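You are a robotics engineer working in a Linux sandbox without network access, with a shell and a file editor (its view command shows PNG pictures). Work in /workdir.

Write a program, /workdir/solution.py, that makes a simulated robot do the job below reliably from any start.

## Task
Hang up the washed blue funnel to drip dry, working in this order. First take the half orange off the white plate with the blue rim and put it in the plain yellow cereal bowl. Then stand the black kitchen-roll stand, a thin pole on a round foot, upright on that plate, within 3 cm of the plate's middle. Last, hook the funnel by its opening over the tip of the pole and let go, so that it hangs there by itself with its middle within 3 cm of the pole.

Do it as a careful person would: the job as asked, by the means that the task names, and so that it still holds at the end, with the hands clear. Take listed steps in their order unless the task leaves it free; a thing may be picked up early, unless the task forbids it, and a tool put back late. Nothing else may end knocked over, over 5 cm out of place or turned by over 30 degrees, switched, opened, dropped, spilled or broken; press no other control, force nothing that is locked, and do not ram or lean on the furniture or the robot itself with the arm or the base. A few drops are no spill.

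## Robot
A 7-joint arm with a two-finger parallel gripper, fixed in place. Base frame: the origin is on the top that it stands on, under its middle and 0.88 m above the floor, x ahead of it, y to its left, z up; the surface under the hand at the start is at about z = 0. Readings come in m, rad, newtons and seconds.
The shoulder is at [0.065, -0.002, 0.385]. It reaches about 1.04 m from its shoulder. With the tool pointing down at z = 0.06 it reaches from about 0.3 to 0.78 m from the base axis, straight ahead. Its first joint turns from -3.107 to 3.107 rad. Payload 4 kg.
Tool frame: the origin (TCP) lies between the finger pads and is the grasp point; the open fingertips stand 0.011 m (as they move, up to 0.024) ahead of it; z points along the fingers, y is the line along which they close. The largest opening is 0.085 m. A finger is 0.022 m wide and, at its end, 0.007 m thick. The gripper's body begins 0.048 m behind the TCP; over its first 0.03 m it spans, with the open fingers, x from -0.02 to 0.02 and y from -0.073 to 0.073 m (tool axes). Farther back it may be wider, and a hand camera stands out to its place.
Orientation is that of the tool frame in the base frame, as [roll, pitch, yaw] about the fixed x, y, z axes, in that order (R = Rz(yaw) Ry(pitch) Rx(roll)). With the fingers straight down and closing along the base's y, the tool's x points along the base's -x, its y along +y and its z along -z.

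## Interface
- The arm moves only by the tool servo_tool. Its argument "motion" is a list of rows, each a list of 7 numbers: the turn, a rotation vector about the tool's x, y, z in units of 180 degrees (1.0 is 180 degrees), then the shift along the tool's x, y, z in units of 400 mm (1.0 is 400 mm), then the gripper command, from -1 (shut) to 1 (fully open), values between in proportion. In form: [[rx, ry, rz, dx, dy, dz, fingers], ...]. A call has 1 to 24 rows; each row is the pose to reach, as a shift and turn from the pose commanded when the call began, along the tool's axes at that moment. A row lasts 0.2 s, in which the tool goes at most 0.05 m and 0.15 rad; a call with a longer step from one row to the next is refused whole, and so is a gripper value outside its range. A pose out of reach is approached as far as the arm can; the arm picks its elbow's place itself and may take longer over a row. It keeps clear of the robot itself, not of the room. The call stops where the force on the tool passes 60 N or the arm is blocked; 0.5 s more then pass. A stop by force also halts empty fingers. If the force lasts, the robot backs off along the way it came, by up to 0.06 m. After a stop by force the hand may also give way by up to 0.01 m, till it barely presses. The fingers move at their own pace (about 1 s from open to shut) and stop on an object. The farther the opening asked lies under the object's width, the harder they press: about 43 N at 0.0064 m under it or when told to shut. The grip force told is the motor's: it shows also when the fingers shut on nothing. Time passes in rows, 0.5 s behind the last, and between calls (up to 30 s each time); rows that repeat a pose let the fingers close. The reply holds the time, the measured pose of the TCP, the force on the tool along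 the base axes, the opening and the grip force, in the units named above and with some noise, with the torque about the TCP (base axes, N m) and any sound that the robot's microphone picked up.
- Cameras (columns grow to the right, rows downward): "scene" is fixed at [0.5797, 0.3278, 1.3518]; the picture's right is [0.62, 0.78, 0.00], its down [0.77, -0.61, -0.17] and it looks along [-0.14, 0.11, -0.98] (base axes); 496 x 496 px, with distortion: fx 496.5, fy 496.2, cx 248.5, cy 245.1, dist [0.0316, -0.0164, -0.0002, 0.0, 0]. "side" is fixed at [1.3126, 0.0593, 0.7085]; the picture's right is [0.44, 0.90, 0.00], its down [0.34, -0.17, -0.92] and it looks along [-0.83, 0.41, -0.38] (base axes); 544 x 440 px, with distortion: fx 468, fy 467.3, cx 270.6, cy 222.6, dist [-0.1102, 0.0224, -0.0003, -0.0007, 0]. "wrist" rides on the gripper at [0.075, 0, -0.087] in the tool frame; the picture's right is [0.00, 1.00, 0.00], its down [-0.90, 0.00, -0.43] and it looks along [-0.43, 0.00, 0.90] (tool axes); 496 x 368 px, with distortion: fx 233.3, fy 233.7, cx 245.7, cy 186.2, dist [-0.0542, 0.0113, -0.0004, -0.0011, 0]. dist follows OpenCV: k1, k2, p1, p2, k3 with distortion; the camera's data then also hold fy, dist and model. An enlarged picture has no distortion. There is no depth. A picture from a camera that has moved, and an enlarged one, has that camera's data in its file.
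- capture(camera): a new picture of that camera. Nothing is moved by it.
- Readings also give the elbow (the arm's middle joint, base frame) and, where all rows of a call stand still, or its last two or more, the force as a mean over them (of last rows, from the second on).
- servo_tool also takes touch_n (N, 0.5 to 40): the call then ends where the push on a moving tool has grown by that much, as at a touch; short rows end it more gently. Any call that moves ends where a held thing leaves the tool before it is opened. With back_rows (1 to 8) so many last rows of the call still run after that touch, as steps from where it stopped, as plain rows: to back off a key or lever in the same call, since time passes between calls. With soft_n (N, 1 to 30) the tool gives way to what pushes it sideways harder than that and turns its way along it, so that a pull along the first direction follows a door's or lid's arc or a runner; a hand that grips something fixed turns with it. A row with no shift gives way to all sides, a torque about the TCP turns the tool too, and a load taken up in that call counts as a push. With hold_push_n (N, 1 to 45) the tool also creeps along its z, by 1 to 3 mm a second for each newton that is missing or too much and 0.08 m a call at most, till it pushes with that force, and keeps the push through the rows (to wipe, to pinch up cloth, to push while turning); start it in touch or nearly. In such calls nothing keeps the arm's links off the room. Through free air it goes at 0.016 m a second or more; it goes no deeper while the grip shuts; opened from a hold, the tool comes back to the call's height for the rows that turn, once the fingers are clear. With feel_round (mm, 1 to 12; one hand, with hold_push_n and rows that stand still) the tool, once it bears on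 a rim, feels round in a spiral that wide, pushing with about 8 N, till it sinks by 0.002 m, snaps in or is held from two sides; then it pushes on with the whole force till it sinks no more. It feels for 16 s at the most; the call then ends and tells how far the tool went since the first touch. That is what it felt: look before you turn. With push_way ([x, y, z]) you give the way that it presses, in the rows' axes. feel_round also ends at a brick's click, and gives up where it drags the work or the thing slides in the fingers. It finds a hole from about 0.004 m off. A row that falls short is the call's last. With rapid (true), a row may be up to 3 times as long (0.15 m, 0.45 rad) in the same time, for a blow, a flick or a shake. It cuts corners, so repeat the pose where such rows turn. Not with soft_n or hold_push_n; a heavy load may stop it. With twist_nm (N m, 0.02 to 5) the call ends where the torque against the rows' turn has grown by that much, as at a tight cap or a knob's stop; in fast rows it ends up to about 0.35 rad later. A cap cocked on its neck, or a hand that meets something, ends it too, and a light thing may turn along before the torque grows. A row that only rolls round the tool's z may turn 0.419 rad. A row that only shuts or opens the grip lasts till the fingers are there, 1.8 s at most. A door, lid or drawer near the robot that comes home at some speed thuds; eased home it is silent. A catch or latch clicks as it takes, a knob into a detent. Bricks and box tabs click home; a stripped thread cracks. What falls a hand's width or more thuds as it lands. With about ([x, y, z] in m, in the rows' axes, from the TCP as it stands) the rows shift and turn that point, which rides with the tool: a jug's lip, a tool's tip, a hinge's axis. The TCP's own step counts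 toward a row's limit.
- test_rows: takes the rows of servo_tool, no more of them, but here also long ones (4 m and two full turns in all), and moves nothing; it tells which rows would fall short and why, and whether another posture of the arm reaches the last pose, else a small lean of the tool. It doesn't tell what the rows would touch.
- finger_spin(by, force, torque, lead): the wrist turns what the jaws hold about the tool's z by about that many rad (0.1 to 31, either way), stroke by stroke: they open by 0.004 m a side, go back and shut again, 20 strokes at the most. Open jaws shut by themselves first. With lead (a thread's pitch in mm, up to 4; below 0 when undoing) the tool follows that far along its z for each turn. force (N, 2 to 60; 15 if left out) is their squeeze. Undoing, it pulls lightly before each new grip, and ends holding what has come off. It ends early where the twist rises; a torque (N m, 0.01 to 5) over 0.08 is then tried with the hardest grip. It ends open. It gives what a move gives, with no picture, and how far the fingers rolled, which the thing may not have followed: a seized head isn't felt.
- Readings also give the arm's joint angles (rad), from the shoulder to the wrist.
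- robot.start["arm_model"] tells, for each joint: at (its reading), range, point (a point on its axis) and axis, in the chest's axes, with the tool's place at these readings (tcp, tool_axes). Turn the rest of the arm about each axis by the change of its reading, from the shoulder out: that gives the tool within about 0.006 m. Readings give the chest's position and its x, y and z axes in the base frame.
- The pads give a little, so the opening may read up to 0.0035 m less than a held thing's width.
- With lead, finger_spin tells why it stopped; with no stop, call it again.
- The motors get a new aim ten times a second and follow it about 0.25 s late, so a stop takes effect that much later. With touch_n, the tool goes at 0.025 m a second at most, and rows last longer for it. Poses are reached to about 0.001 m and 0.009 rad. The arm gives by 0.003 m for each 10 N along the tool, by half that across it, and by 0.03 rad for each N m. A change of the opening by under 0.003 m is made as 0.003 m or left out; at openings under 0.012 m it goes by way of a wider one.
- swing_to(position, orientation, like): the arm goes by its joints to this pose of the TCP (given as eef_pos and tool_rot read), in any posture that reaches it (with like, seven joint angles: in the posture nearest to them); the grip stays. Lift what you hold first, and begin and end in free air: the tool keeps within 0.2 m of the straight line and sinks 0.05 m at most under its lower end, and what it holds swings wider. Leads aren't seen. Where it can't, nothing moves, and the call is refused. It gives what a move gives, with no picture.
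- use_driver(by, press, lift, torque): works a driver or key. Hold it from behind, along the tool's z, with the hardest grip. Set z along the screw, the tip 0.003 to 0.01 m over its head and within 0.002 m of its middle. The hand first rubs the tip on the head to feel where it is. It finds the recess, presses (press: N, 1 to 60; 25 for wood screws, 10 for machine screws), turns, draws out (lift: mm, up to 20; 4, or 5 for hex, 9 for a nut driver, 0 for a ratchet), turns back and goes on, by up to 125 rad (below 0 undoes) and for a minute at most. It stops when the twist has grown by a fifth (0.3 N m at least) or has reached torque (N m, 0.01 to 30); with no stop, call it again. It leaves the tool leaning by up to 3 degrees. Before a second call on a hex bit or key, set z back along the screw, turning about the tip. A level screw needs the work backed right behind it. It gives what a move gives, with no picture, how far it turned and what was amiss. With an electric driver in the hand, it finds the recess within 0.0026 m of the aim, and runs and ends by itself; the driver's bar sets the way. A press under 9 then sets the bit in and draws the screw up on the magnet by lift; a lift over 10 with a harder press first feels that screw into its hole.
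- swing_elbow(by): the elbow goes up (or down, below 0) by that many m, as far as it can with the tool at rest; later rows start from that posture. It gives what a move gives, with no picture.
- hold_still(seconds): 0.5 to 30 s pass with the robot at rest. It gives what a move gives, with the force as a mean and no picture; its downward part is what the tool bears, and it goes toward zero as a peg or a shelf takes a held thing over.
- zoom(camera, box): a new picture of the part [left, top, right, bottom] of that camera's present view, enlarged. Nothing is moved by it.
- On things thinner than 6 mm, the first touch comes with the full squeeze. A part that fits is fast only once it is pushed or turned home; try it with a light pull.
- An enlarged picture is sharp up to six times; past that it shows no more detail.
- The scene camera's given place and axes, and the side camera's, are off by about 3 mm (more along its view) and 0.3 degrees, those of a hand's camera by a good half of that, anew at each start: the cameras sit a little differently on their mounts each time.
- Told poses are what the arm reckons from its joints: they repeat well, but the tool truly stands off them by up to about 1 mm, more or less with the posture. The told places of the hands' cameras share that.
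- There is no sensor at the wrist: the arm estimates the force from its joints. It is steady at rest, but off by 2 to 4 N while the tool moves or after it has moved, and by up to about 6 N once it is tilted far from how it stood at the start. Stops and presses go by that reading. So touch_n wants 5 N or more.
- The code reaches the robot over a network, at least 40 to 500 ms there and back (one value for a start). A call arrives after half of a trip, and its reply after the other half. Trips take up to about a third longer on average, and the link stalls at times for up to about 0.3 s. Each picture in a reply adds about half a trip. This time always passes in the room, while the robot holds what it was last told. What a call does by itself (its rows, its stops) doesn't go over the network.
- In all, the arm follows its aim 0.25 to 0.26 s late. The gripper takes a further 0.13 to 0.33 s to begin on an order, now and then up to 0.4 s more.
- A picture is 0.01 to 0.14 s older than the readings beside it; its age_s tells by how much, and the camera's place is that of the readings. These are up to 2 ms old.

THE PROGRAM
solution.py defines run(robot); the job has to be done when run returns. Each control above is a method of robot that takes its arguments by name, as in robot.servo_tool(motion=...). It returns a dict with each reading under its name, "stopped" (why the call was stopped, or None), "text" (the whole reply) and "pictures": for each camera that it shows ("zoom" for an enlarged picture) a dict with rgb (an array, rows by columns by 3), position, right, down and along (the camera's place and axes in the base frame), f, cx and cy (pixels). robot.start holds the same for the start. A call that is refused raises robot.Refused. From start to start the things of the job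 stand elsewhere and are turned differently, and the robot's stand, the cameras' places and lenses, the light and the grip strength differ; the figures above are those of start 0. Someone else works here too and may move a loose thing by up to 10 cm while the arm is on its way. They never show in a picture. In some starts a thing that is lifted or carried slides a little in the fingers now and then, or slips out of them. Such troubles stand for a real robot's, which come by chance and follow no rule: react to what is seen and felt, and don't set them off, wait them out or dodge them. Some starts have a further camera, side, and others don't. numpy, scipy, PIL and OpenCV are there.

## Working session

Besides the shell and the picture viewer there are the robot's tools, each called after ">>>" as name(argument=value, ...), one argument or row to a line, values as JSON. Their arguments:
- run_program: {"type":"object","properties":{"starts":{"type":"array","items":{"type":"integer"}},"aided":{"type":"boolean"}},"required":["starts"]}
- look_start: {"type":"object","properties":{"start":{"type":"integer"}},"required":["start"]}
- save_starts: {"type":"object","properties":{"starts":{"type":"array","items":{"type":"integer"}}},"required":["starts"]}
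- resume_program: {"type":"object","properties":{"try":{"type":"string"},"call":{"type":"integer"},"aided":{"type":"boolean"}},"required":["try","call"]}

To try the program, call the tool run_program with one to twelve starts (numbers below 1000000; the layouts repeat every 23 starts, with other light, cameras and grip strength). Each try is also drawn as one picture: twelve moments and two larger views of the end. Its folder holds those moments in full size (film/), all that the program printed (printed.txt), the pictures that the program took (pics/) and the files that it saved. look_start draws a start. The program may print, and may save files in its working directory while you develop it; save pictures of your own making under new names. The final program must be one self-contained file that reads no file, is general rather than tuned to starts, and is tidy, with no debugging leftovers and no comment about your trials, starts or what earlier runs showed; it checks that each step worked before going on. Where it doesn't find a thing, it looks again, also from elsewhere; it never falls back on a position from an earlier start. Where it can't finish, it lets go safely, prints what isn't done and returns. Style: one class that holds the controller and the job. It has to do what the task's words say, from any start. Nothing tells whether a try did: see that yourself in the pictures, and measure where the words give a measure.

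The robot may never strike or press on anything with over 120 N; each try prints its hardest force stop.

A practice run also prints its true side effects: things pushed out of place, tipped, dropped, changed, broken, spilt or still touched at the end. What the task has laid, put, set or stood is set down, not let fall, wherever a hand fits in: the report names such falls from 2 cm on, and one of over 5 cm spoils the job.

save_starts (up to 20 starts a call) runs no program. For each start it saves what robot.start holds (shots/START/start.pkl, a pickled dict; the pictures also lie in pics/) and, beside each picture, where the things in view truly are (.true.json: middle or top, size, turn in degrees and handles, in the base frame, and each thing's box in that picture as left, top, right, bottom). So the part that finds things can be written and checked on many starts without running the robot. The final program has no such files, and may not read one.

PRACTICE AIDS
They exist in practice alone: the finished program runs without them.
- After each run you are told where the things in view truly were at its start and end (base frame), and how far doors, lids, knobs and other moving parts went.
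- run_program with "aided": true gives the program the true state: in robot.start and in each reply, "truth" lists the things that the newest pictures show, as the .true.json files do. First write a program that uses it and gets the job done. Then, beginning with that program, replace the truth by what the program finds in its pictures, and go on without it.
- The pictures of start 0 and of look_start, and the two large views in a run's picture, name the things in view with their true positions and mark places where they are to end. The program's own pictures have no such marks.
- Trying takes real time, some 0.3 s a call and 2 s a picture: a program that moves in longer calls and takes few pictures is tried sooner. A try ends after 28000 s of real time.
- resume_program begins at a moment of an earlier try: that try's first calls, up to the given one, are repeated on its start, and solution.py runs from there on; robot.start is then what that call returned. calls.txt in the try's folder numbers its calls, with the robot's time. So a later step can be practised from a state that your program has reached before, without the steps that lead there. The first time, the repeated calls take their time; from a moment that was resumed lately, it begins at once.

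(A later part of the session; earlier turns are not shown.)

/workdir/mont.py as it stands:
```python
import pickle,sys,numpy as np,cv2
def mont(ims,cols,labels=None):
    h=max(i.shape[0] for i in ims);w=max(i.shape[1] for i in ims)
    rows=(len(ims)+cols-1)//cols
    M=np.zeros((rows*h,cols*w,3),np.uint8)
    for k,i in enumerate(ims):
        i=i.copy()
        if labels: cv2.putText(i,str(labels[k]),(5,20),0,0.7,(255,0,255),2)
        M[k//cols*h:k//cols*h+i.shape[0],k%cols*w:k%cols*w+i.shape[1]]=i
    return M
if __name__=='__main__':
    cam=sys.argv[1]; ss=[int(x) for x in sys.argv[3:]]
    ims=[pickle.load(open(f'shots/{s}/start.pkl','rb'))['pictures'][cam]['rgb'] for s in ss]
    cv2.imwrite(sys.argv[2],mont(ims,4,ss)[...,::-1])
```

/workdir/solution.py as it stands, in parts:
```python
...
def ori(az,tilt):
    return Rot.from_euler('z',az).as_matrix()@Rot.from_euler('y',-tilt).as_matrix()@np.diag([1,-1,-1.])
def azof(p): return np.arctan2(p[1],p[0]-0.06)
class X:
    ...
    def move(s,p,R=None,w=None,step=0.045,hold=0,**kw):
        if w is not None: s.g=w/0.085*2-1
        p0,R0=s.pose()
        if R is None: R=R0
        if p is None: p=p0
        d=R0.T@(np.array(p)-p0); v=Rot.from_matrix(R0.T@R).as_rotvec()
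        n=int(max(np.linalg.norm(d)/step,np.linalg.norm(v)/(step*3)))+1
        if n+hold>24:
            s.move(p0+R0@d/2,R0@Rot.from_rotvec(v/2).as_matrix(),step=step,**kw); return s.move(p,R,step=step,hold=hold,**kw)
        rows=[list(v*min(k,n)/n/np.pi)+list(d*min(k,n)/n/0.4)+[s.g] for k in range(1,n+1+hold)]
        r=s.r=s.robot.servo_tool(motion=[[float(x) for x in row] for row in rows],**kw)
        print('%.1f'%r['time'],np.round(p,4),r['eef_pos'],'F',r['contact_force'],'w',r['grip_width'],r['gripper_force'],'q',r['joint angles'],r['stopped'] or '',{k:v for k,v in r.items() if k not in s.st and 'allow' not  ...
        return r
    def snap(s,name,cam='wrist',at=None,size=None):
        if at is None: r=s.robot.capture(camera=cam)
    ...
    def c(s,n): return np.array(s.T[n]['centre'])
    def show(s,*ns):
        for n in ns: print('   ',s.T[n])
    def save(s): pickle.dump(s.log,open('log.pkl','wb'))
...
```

```bash
cd /workdir; cat base.txt > solution.py; cat >> solution.py <<'E'
UP=np.array([0,0,1.])
def dof(p): return np.hypot(p[0]-.06,p[1])
def tilt_for(p):
    for t in sorted(np.radians(np.arange(-30,70,1.)),key=abs):
        d=dof(p)-.3095*np.sin(t); z=p[2]+.3095*np.cos(t)-.385
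        if d>.265 and np.hypot(d,z)<.715: return t
def run(robot):
    x=X(robot)
    try: job(x,robot)
    finally: x.save()
def job(x,robot):
    def at(p,z): return np.array([p[0],p[1],z])
    def look(n,*show):
        x.snap(n); print(n,[(t['name'],t['centre'],t.get('tilt')) for t in x.log[-1][3] if t['name'] in ('orange half','bowl','roll stand','side plate','funnel')])
    s=x.c('roll stand'); b=x.c('bowl'); az=azof(s)
    p=np.array([.06+.42*np.cos(az),.42*np.sin(az),.48])
    x.r=robot.swing_to(position=p.tolist(),orientation=Rot.from_matrix(ori(az,0.3)).as_euler('xyz').tolist(),like=[az,0.2,0,1.4,0,1.3,0]); print(x.r['time'],x.r['joint angles'])
    look('survey')
    def grab_stand():
        s=x.c('roll stand'); x.move(at(s,.36),ori(azof(s),0),w=.085); look('stand_above')
        s=x.c('roll stand'); x.move(at(s,.36)); x.move(at(s,.275),step=.025); look('stand_at'); x.move(None,w=0,hold=1); return s
    b=x.c('bowl'); u=np.array([np.cos(azof(b)),np.sin(azof(b)),0]); v=np.cross(UP,u); lat=(s-[.06,0,0])@v
    if abs(lat)<.09:
        f=x.c('funnel'); U=at(f,0)-at(x.c('side plate'),0); U/=np.linalg.norm(U); V=np.cross(UP,U)
        s=grab_stand(); lat=(s-[.06,0,0])@v
        t=s+v*(.1-lat)
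        if (t-f)@V>.11: t=s+v*(-.1-lat)
        x.move(at(s,.287),step=.02); x.move(at(t,.287),step=.02); look('stand_parking')
        x.move(at(t,.27),touch_n=6); x.move(None,w=.085,hold=1); x.move(at(t,.42)); look('parked')
    o=x.c('orange half'); t=tilt_for(at(o,.03)); R=ori(azof(o),t)
    x.move(at(o,.42),R); x.move(at(o,.12),R); look('orange_above')
    o=x.c('orange half'); g=at(o,.0085)-R[:,2]*.0165+UP*.011*abs(np.sin(t))
    x.move(at(g,.12),R); x.move(at(g,.045),R); x.move(g,R,touch_n=6); look('orange_at'); x.move(None,w=0,hold=1); x.move(at(g,.06),step=.02); look('orange_up')
    x.move(at(g,.37)); b=x.c('bowl')
    def plan(b):
        d=dof(b); u=np.array([np.cos(azof(b)),np.sin(azof(b)),0])
        beta=np.interp(d,[.87,.9,.93,.95,.965,.98,1.],[28,35,42,47,51,55,61]); z=np.interp(d,[.93,.95,.965,.98,1.],[.056,.058,.06,.064,.068]); dx=np.interp(d,[.95,.965,.98,1],[-.004,-.006,-.01,-.016])
        return at(b,z)+u*dx,ori(azof(b),np.radians(beta)),u
    p,R,u=plan(b)
    x.move(at(p-u*.2,.37),R); x.move(at(p-u*.03,.16),R); look('bowl_above')
    p,R,u=plan(x.c('bowl')); x.move(at(p,.12),R); look('bowl_near'); x.move(p,R,touch_n=6); look('bowl_in'); x.snap('side_in','side',p,.25)
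    x.move(None,w=.077,hold=2); x.move(at(p,.12),R,step=.02);  x.move(at(p-u*.03,.16),R,w=.085); look('bowl_done')
    x.move(at(p-u*.2,.40),R)
    s=grab_stand(); x.move(at(s,.32),step=.02); look('stand_up'); print(robot.hold_still(seconds=.5)['text'])
    t=x.c('side plate'); x.move(at(t,.32),ori(azof(t),0),step=.025); look('stand_over'); t=x.c('side plate'); x.move(at(t,.32))
    x.move(at(t,.27),touch_n=6); look('stand_down'); x.move(None,w=.085,hold=1); x.move(at(t,.42)); look('stand_done')
    def fax():
        T=x.T['funnel']; y=np.radians(T['yaw']); return x.c('funnel')-.01*np.array([np.cos(y),np.sin(y),0])
    f=fax(); R=ori(azof(f),tilt_for(at(f,.102)))
    x.move(at(f,.42)-u*.2,R); x.move(at(f,.18),R); look('funnel_above')
    f=fax(); R=ori(azof(f),tilt_for(at(f,.102))); x.move(at(f,.18),R); x.move(at(f,.102),R,step=.025); look('funnel_at'); x.move(None,w=0,hold=1); x.move(at(f,.14),step=.02); look('funnel_up')
    s=x.c('roll stand'); u=np.array([np.cos(azof(s)),np.sin(azof(s)),0]); R=ori(azof(s),tilt_for(at(f,.102)))
    x.move(at(s+u*.2,.14),R); x.move(at(s+u*.2,.44),R); look('funnel_high'); x.move(at(s+u*.07,.44),R); look('funnel_near'); s=x.c('roll stand'); x.move(at(s,.44),R); look('funnel_over')
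    x.move(at(s,.365),step=.02); x.move(at(s,.33),touch_n=5); look('funnel_down'); x.snap('side_f','side',at(s,.3),.25); x.move(None,w=.085,hold=1); x.move(at(s,.47)); look('funnel_done')
    x.move(at(s+u*.1,.47)); look('end'); x.snap('scene_end','scene'); x.show('orange half','funnel','roll stand')
E
```

```text
(no output)
```

>>> run_program(
  starts=[7],
  aided=true,
)

```text
start 7: the program ran to its end; ended at 130 s after 82 calls; force stops 0; side effects: none; picture: runs/005_start7/film.png
truly, at the start (base frame, m): orange half middle [0.219, 0.191, 0.025], turned -135.0 degrees; bowl middle [0.705, 0.728, 0.031], turned 111.0 degrees; roll stand middle [0.382, 0.377, 0.15], turned -73.0 degrees; side plate middle [0.219, 0.191, 0.008], turned -135.0 degrees; funnel middle [0.559, 0.502, 0.063], turned -135.0 degrees; kettle lid middle [0.537, -0.116, 0.215], turned to -0.0 degrees (shut 0.0, open 82.0); citrus press lever middle [0.41, -0.367, 0.305], turned to 112.0 degrees (shut 0.0, open 112.0)
truly, at the end (base frame, m): orange half middle [0.692, 0.711, 0.024], turned 69.0 degrees; bowl middle [0.705, 0.728, 0.031], turned 111.0 degrees; roll stand middle [0.219, 0.191, 0.158], turned -60.0 degrees; side plate middle [0.219, 0.191, 0.008], turned -135.0 degrees; funnel middle [0.212, 0.184, 0.306], turned -134.0 degrees
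truly, parts that move: kettle lid turns from 0 (shut) to 82 (open) degrees: -0 at the start, -0 to -0 on the way, -0 at the end; citrus press lever turns from 0 (shut) to 112 (open) degrees: 112 at the start, 112 to 112 on the way, 112 at the end; moka pot lid turns from 0 (shut) to 105 (open) degrees: -0 at the start, -0 to -0 on the way, -0 at the end; kitchen scale tare button slides from 0 (shut) to 2 (open) mm: -0 at the start, -0 to -0 on the way, -0 at the end; microwave power dial turns from 0 (shut) to 270 (open) degrees: 270 at the start, 270 to 270 on the way, 270 at the end; microwave timer dial turns from 0 (shut) to 300 (open) degrees: -0 at the start, -0 to -0 on the way, -0 at the end
[0.257, 0.238, 0.401], 0)]
116.3 [0.219 0.191 0.44 ] [0.2193, 0.1914, 0.441] F [-0.4, -0.5, 0.5] w 0.0182 44.4 q [0.548, -0.148, -0.264, 1.874, -0.042, 1.407, 0.072]  {}
funnel_over [('orange half', [0.692, 0.711, 0.024], 148), ('bowl', [0.705, 0.728, 0.031], 0), ('roll stand', [0.219, 0.191, 0.158], 0), ('side plate', [0.219, 0.191, 0.008], 0), ('funnel', [0.212, 0.185, 0.402], 1)]
118.6 [0.219 0.191 0.365] [0.2193, 0.1913, 0.3647] F [0.4, -0.6, 0.8] w 0.0182 44.6 q [0.55, -0.087, -0.288, 2.079, -0.031, 1.145, 0.051]  {}
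120.7 [0.219 0.191 0.33 ] [0.2194, 0.1907, 0.345] F [-0.3, -0.9, 0.6] w 0.0182 44.9 q [0.55, -0.061, -0.293, 2.128, -0.024, 1.072, 0.042] stopped in row 1: the force on the tool changed by as much as was asked; the commanded pose now lies on the row's line, as far along as the tool got {'stopped in row 1': "the force on the tool changed by as much as was asked; the commanded pose now lies on the row's line, as far along as the tool got"}
funnel_down [('orange half', [0.692, 0.711, 0.024], 148), ('bowl', [0.705, 0.728, 0.031], 0), ('roll stand', [0.219, 0.191, 0.158], 0), ('side plate', [0.219, 0.191, 0.008], 0), ('funnel', [0.212, 0.184, 0.306], 1)]
124.3 [0.2194 0.1907 0.345 ] [0.219, 0.1905, 0.3449] F [0.3, -1.6, 0.5] w 0.0851 0.0 q [0.55, -0.063, -0.295, 2.129, -0.024, 1.07, 0.042]  {'mean force': [0.03, -1.49, 0.4]}
125.8 [0.219 0.191 0.47 ] [0.2187, 0.1918, 0.47] F [-1.0, -0.5, 0.5] w 0.0851 0.0 q [0.536, -0.159, -0.269, 1.789, -0.045, 1.501, 0.075]  {}
funnel_done [('orange half', [0.692, 0.711, 0.024], 148), ('bowl', [0.705, 0.728, 0.031], 0), ('roll stand', [0.219, 0.191, 0.158], 0), ('side plate', [0.219, 0.191, 0.008], 0), ('funnel', [0.212, 0.184, 0.306], 1)]
128.8 [0.283  0.2679 0.47  ] [0.2822, 0.2666, 0.4696] F [-1.7, -0.8, 1.0] w 0.0851 0.1 q [0.578, 0.091, -0.325, 1.566, 0.026, 1.487, -0.028]  {}
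end [('orange half', [0.692, 0.711, 0.024], 148), ('bowl', [0.705, 0.728, 0.031], 0), ('roll stand', [0.219, 0.191, 0.158], 0), ('side plate', [0.219, 0.191, 0.008], 0), ('funnel', [0.212, 0.184, 0.306], 1)]
    {'name': 'orange half', 'centre': [0.692, 0.711, 0.024], 'size': [0.07, 0.07, 0.035], 'yaw': 69.0, 'tilt': 148, 'foot_top_z': [-0.012, 0.06]}
    {'name': 'funnel', 'centre': [0.212, 0.184, 0.306], 'size': [0.135, 0.115, 0.125], 'yaw': -134.0, 'tilt': 1, 'foot_top_z': [0.242, 0.37]}
    {'name': 'roll stand', 'centre': [0.219, 0.191, 0.158], 'size': [0.11, 0.11, 0.3], 'yaw': -60.0, 'tilt': 0, 'foot_top_z': [0.008, 0.309]}
```

```bash
cd /workdir; grep -v "^[a-z_]* \[(" runs/005_start7/printed.txt | cut -c1-165 | sed 's/{.*//' | head -70; grep "^\(orange_up\|bowl_\)" runs/005_start7/printed.txt | cut -c1-70
```

```text
7.9 [0.71, 0.042, -0.157, 1.625, 0.009, 1.176, -0.007]
10.4 [0.382 0.377 0.36 ] [0.3823, 0.3781, 0.3606] F [-0.2, 0.0, 0.9] w 0.0851 0.1 q [0.766, 0.489, -0.155, 1.368, 0.073, 1.288, -0.059]  
12.2 [0.382 0.377 0.36 ] [0.3818, 0.3767, 0.36] F [-0.5, 0.6, 0.8] w 0.0851 0.0 q [0.764, 0.485, -0.155, 1.375, 0.073, 1.285, -0.058]  
13.9 [0.382 0.377 0.275] [0.3823, 0.3763, 0.2747] F [-0.5, 0.0, 0.2] w 0.0851 0.1 q [0.764, 0.567, -0.15, 1.531, 0.091, 1.049, -0.072]  
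17.0 [0.3823 0.3763 0.2747] [0.3823, 0.3764, 0.275] F [-0.6, 0.0, -0.2] w 0.0218 44.8 q [0.764, 0.567, -0.15, 1.532, 0.091, 1.049, -0.072]  
18.3 [0.382 0.377 0.287] [0.3812, 0.377, 0.2869] F [-0.3, -0.1, -2.4] w 0.0218 45.0 q [0.764, 0.553, -0.152, 1.513, 0.089, 1.08, -0.073]  
20.5 [0.4636 0.3047 0.287 ] [0.4644, 0.3051, 0.2871] F [-1.7, -0.2, -2.6] w 0.0218 45.5 q [0.555, 0.576, -0.141, 1.47, 0.082, 1.101, 0.154]  
23.1 [0.4636 0.3047 0.27  ] [0.4638, 0.3049, 0.2749] F [-1.4, -0.5, -1.1] w 0.0218 44.7 q [0.557, 0.588, -0.14, 1.492, 0.086, 1.066, 0.15] stopped in row 1: the forc
25.5 [0.4638 0.3049 0.2749] [0.4641, 0.3052, 0.2752] F [-1.4, -0.4, 1.1] w 0.0851 0.1 q [0.557, 0.588, -0.14, 1.492, 0.086, 1.068, 0.15]  
27.2 [0.4636 0.3047 0.42  ] [0.463, 0.3043, 0.4206] F [-0.1, -2.1, -0.1] w 0.0851 0.1 q [0.555, 0.478, -0.154, 1.19, 0.068, 1.473, 0.168]  
29.9 [0.219 0.191 0.42 ] [0.2189, 0.1906, 0.4201] F [-0.3, -0.4, 0.0] w 0.0851 0.0 q [0.599, -0.08, -0.248, 1.89, -0.016, 1.4, 0.037]  
32.2 [0.219 0.191 0.12 ] [0.2184, 0.1895, 0.1201] F [0.0, -1.5, 0.8] w 0.0851 0.1 q [0.778, 0.572, -0.117, 2.426, 0.264, 0.232, -0.26]  
34.0 [0.2197 0.1919 0.12  ] [0.2196, 0.1927, 0.1206] F [-0.4, -1.2, -0.8] w 0.0851 0.1 q [0.799, 0.569, -0.103, 2.428, 0.265, 0.22, -0.269]  
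35.4 [0.2197 0.1919 0.045 ] [0.22, 0.1913, 0.0441] F [-1.4, -0.5, -0.4] w 0.0851 0.0 q [0.888, 0.843, 0.026, 2.436, 0.288, -0.072, -0.286]  
37.0 [0.2197 0.1919 0.0257] [0.2199, 0.1928, 0.0263] F [0.6, -1.1, 0.5] w 0.0851 0.2 q [0.909, 0.909, 0.047, 2.428, 0.284, -0.133, -0.281]  
40.1 [0.2199 0.1928 0.0263] [0.2197, 0.1926, 0.0269] F [-0.1, -1.3, 3.6] w 0.0653 42.5 q [0.909, 0.906, 0.047, 2.429, 0.284, -0.131, -0.281]  
41.5 [0.2197 0.1919 0.06  ] [0.2195, 0.192, 0.059] F [-0.5, -0.8, -0.5] w 0.0653 41.9 q [0.881, 0.789, 0.012, 2.443, 0.286, -0.026, -0.281]  
44.4 [0.2197 0.1919 0.37  ] [0.2196, 0.1923, 0.3705] F [-0.8, -1.4, -1.0] w 0.0653 42.1 q [0.55, -0.035, -0.311, 2.016, -0.009, 1.225, 0.021]  
47.7 [0.567  0.5723 0.37  ] [0.567, 0.5733, 0.3687] F [0.0, -1.5, 0.2] w 0.0653 41.8 q [0.81, 0.644, -0.056, 1.482, 0.272, 0.099, -0.243]  
49.8 [0.6798 0.6995 0.16  ] [0.6785, 0.6988, 0.1519] F [-0.1, -1.4, -1.0] w 0.0653 42.5 q [0.82, 1.332, -0.082, 0.724, 0.265, 0.168, -0.202]  
51.7 [0.6997 0.722  0.12  ] [0.7009, 0.724, 0.1277] F [0.1, -1.1, 0.9] w 0.0653 42.3 q [0.819, 1.518, -0.169, 0.372, 0.267, 0.328, -0.105]  
55.8 [0.6997 0.722  0.062 ] [0.6999, 0.7209, 0.0624] F [-1.5, -0.9, 0.3] w 0.0653 41.5 q [0.822, 1.655, -0.178, 0.262, 0.258, 0.3, -0.08]  
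59.2 [0.6999 0.7209 0.0624] [0.7002, 0.7212, 0.0629] F [-0.2, -1.9, 0.8] w 0.0771 0.1 q [0.824, 1.658, -0.182, 0.251, 0.257, 0.307, -0.077]  
61.5 [0.6997 0.722  0.12  ] [0.6992, 0.7233, 0.1207] F [0.8, -0.6, 1.5] w 0.0771 0.1 q [0.819, 1.524, -0.161, 0.379, 0.26, 0.319, -0.105]  
62.9 [0.6798 0.6995 0.16  ] [0.6804, 0.699, 0.1581] F [-0.9, -1.6, 0.1] w 0.0851 0.1 q [0.813, 1.326, -0.096, 0.716, 0.265, 0.183, -0.18]  
65.8 [0.567  0.5723 0.4   ] [0.5665, 0.5728, 0.4012] F [-0.3, 0.3, 1.8] w 0.0851 0.1 q [0.792, 0.606, -0.087, 1.442, 0.237, 0.178, -0.204]  
69.0 [0.464 0.305 0.36 ] [0.4636, 0.3053, 0.3585] F [-0.9, -0.2, 0.0] w 0.0851 0.1 q [0.539, 0.513, -0.175, 1.337, 0.086, 1.297, -0.068]  
70.8 [0.464 0.305 0.36 ] [0.4637, 0.3055, 0.3597] F [-1.1, -0.7, -0.2] w 0.0851 0.0 q [0.539, 0.511, -0.175, 1.335, 0.086, 1.299, -0.068]  
72.5 [0.464 0.305 0.275] [0.4642, 0.3044, 0.2753] F [-0.1, -1.0, 2.5] w 0.0851 0.1 q [0.539, 0.588, -0.166, 1.492, 0.103, 1.066, -0.082]  
75.6 [0.4642 0.3044 0.2753] [0.4641, 0.3044, 0.2755] F [-0.5, -0.7, 2.1] w 0.0221 44.7 q [0.539, 0.588, -0.166, 1.494, 0.103, 1.065, -0.082]  
77.2 [0.464 0.305 0.32 ] [0.4642, 0.3051, 0.32] F [0.1, -0.8, -2.0] w 0.0221 44.3 q [0.538, 0.543, -0.173, 1.417, 0.093, 1.187, -0.073]  
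time: 79.3
eef_pos: [0.4641, 0.3051, 0.3199]
tool_rot: [-3.138, -0.003, 0.646]
contact_force: [0.0, -0.8, -2.0]
mean force: [0.01, -0.84, -1.95]
ft_torque: [0.05, -0.12, -0.07]
grip_width: 0.0221
gripper_force: 44.9
joint angles: [0.538, 0.543, -0.173, 1.415, 0.093, 1.187, -0.073]
elbow: [0.2492, 0.106, 0.7461]
chest position: [0.0001, -0.0, 0.385]
chest axes: [[1.0, 0.0, 0.0], [0.0, 1.0, 0.0], [0.0, 0.0, 1.0]]
82.4 [0.219 0.191 0.32 ] [0.2181, 0.1909, 0.3194] F [0.1, -1.3, -2.5] w 0.0221 44.7 q [0.553, -0.023, -0.312, 2.187, -0.007, 0.974, 0.014]  
84.2 [0.219 0.191 0.32 ] [0.2199, 0.192, 0.3205] F [-0.2, -1.1, -2.7] w 0.0221 44.7 q [0.553, -0.017, -0.312, 2.18, -0.005, 0.979, 0.012]  
86.9 [0.219 0.191 0.27 ] [0.219, 0.1915, 0.2839] F [-0.1, -1.6, -1.3] w 0.0221 45.2 q [0.562, 0.052, -0.323, 2.262, 0.024, 0.833, -0.026] stopped in row 2: the force
89.8 [0.219  0.1915 0.2839] [0.219, 0.1916, 0.2839] F [-0.2, -1.8, 1.1] w 0.0848 0.1 q [0.562, 0.051, -0.323, 2.262, 0.023, 0.833, -0.024]  
91.6 [0.219 0.191 0.42 ] [0.2189, 0.1904, 0.4196] F [-0.7, -1.7, 0.3] w 0.0848 0.0 q [0.529, -0.14, -0.288, 1.936, -0.04, 1.337, 0.068]  
95.2 [0.4334 0.3594 0.42  ] [0.4341, 0.3586, 0.4204] F [-1.0, -0.8, -0.2] w 0.0848 0.2 q [0.618, 0.517, -0.265, 1.141, 0.131, 1.489, -0.072]  
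97.8 [0.5661 0.5091 0.18  ] [0.5656, 0.5105, 0.18] F [-0.2, -0.3, 0.3] w 0.0848 0.1 q [0.757, 1.265, -0.19, 0.387, 0.183, 1.478, -0.044]  
100.5 [0.5142 0.4979 0.18  ] [0.5151, 0.4982, 0.1804] F [-0.9, -0.5, 0.2] w 0.0848 0.0 q [0.759, 1.094, -0.206, 0.78, 0.188, 1.272, -0.075]  
102.5 [0.5142 0.4979 0.102 ] [0.514, 0.4979, 0.1012] F [-0.5, -0.7, 1.1] w 0.0848 0.1 q [0.768, 1.196, -0.19, 0.815, 0.199, 1.148, -0.087]  
105.7 [0.514  0.4979 0.1012] [0.5141, 0.4978, 0.1013] F [-0.5, -0.9, 1.2] w 0.0182 44.7 q [0.768, 1.196, -0.19, 0.815, 0.199, 1.148, -0.087]  
107.1 [0.5142 0.4979 0.14  ] [0.5145, 0.4979, 0.1411] F [-0.2, -2.2, -0.7] w 0.0182 45.3 q [0.768, 1.147, -0.194, 0.794, 0.192, 1.218, -0.082]  
109.9 [0.347  0.3447 0.14  ] [0.3457, 0.3449, 0.14] F [-1.3, -0.9, 1.2] w 0.0182 44.6 q [0.744, 0.707, -0.197, 1.841, 0.225, 0.611, -0.204]  
112.2 [0.347  0.3447 0.44  ] [0.3483, 0.3446, 0.4394] F [-0.5, -1.3, 0.1] w 0.0182 44.7 q [0.675, 0.347, -0.29, 1.342, 0.098, 1.464, -0.086]  
114.3 [0.2638 0.2448 0.44  ] [0.264, 0.2444, 0.4396] F [0.5, 0.1, -0.7] w 0.0182 44.9 q [0.585, 0.035, -0.297, 1.717, 0.01, 1.395, -0.002]  
116.3 [0.219 0.191 0.44 ] [0.2193, 0.1914, 0.441] F [-0.4, -0.5, 0.5] w 0.0182 44.4 q [0.548, -0.148, -0.264, 1.874, -0.042, 1.407, 0.072]  
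118.6 [0.219 0.191 0.365] [0.2193, 0.1913, 0.3647] F [0.4, -0.6, 0.8] w 0.0182 44.6 q [0.55, -0.087, -0.288, 2.079, -0.031, 1.145, 0.051]  
120.7 [0.219 0.191 0.33 ] [0.2194, 0.1907, 0.345] F [-0.3, -0.9, 0.6] w 0.0182 44.9 q [0.55, -0.061, -0.293, 2.128, -0.024, 1.072, 0.042] stopped in row 1: the force
124.3 [0.2194 0.1907 0.345 ] [0.219, 0.1905, 0.3449] F [0.3, -1.6, 0.5] w 0.0851 0.0 q [0.55, -0.063, -0.295, 2.129, -0.024, 1.07, 0.042]  
125.8 [0.219 0.191 0.47 ] [0.2187, 0.1918, 0.47] F [-1.0, -0.5, 0.5] w 0.0851 0.0 q [0.536, -0.159, -0.269, 1.789, -0.045, 1.501, 0.075]  
128.8 [0.283  0.2679 0.47  ] [0.2822, 0.2666, 0.4696] F [-1.7, -0.8, 1.0] w 0.0851 0.1 q [0.578, 0.091, -0.325, 1.566, 0.026, 1.487, -0.028]  
    
    
    
orange_up [('orange half', [0.219, 0.191, 0.056], 0), ('bowl', [0.705,
bowl_above [('orange half', [0.68, 0.7, 0.154], 57), ('bowl', [0.705, 
bowl_near [('orange half', [0.702, 0.725, 0.125], 57), ('bowl', [0.705
bowl_in [('orange half', [0.701, 0.722, 0.06], 57), ('bowl', [0.705, 0
bowl_done [('orange half', [0.692, 0.711, 0.024], 148), ('bowl', [0.70
```

View /workdir/runs/005_start7/film.png

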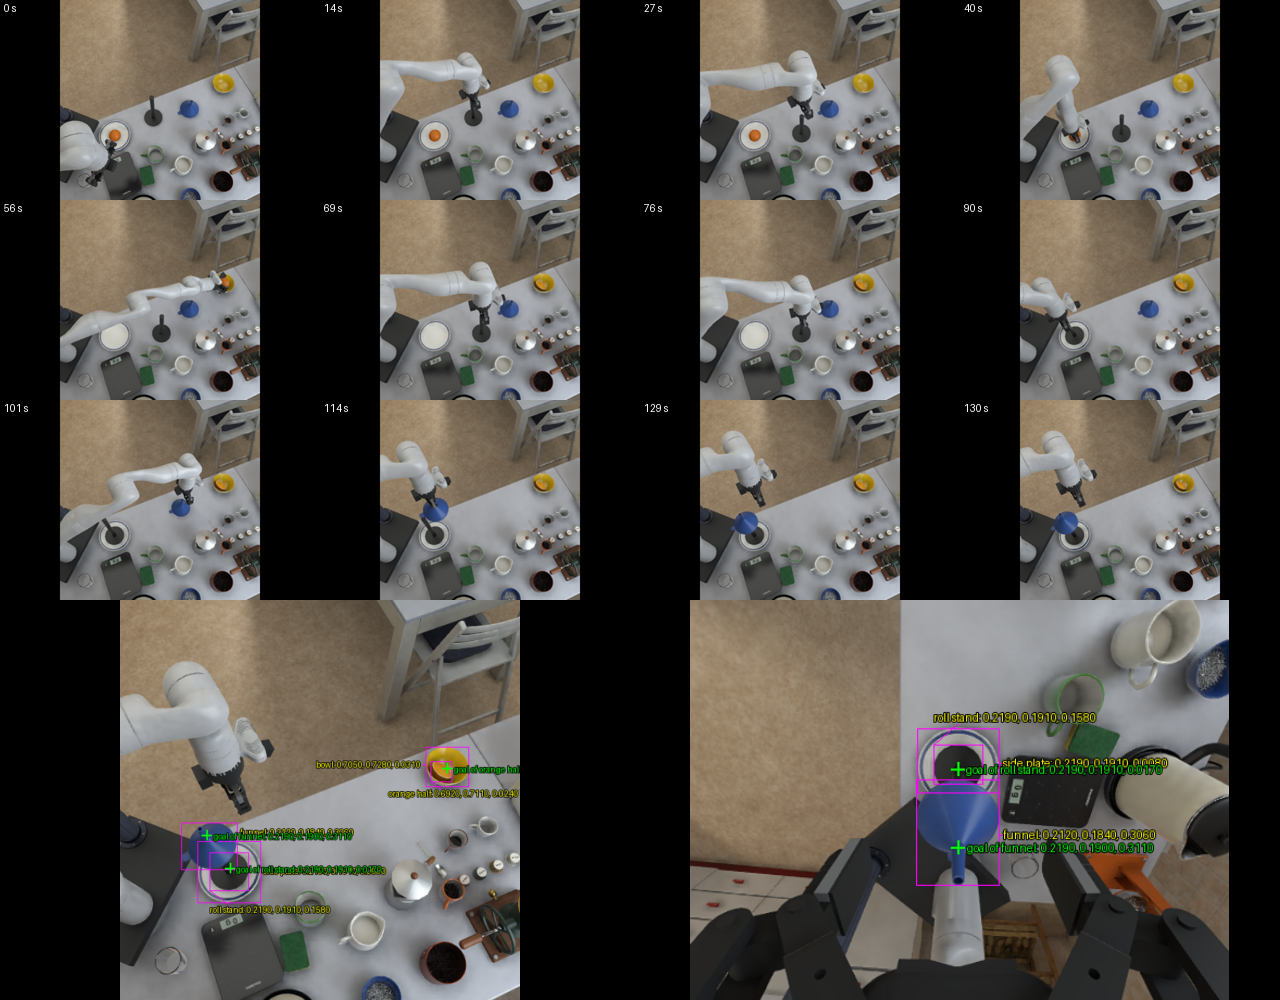

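```bash
cd /workdir; cat > m3.py <<'E'
import sys,cv2,pickle
from mont import mont
log=pickle.load(open(sys.argv[1]+'/log.pkl','rb')); names=sys.argv[3:]
sel=[l for l in log if l[0] in names] if names else log
cv2.imwrite('tmp/a.png',mont([l[1]['rgb'] for l in sel],int(sys.argv[2]),[l[0] for l in sel])[...,::-1])
E
python3 m3.py runs/005_start7 4 survey stand_at stand_parking orange_at orange_up bowl_above bowl_in side_in bowl_done stand_over funnel_at funnel_up funnel_high funnel_near funnel_over end
python3 - <<'E'
s=open('/workdir/solution.py').read()
s=s.replace("""        return r
    def snap""","""        if r['stopped'] and 'changed by as much' not in r['stopped']:
            print('TROUBLE',r['text']); s.snap('trouble_w'); s.snap('trouble_s','scene'); s.snap('trouble_side','side'); s.show('orange half','funnel','roll stand'); raise SystemError
        return r
    def snap""").replace("    finally: x.save()","    except SystemError: pass\n    finally: x.save()")
s=s.replace("x.snap('scene_end','scene'); x.show('orange half','funnel','roll stand')","x.snap('scene_end','scene')")
s=s.replace("""r['stopped'] or '',{k:v for k,v in r.items() if k not in s.st and 'allow' not in k})""","""(r['stopped'] or '')[:30],[v for k,v in r.items() if k not in s.st and 'allow' not in k and 'mean' not in k and 'stopped' not in k])""")
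s=s.replace("""def run(robot):
""","""def run(robot):
    import builtins,functools
    global print
    F=open('out.txt','w'); print=functools.partial(builtins.print,file=F,flush=True)
""")
open('/workdir/solution.py','w').write(s)
E
```

```text
(no output)
```

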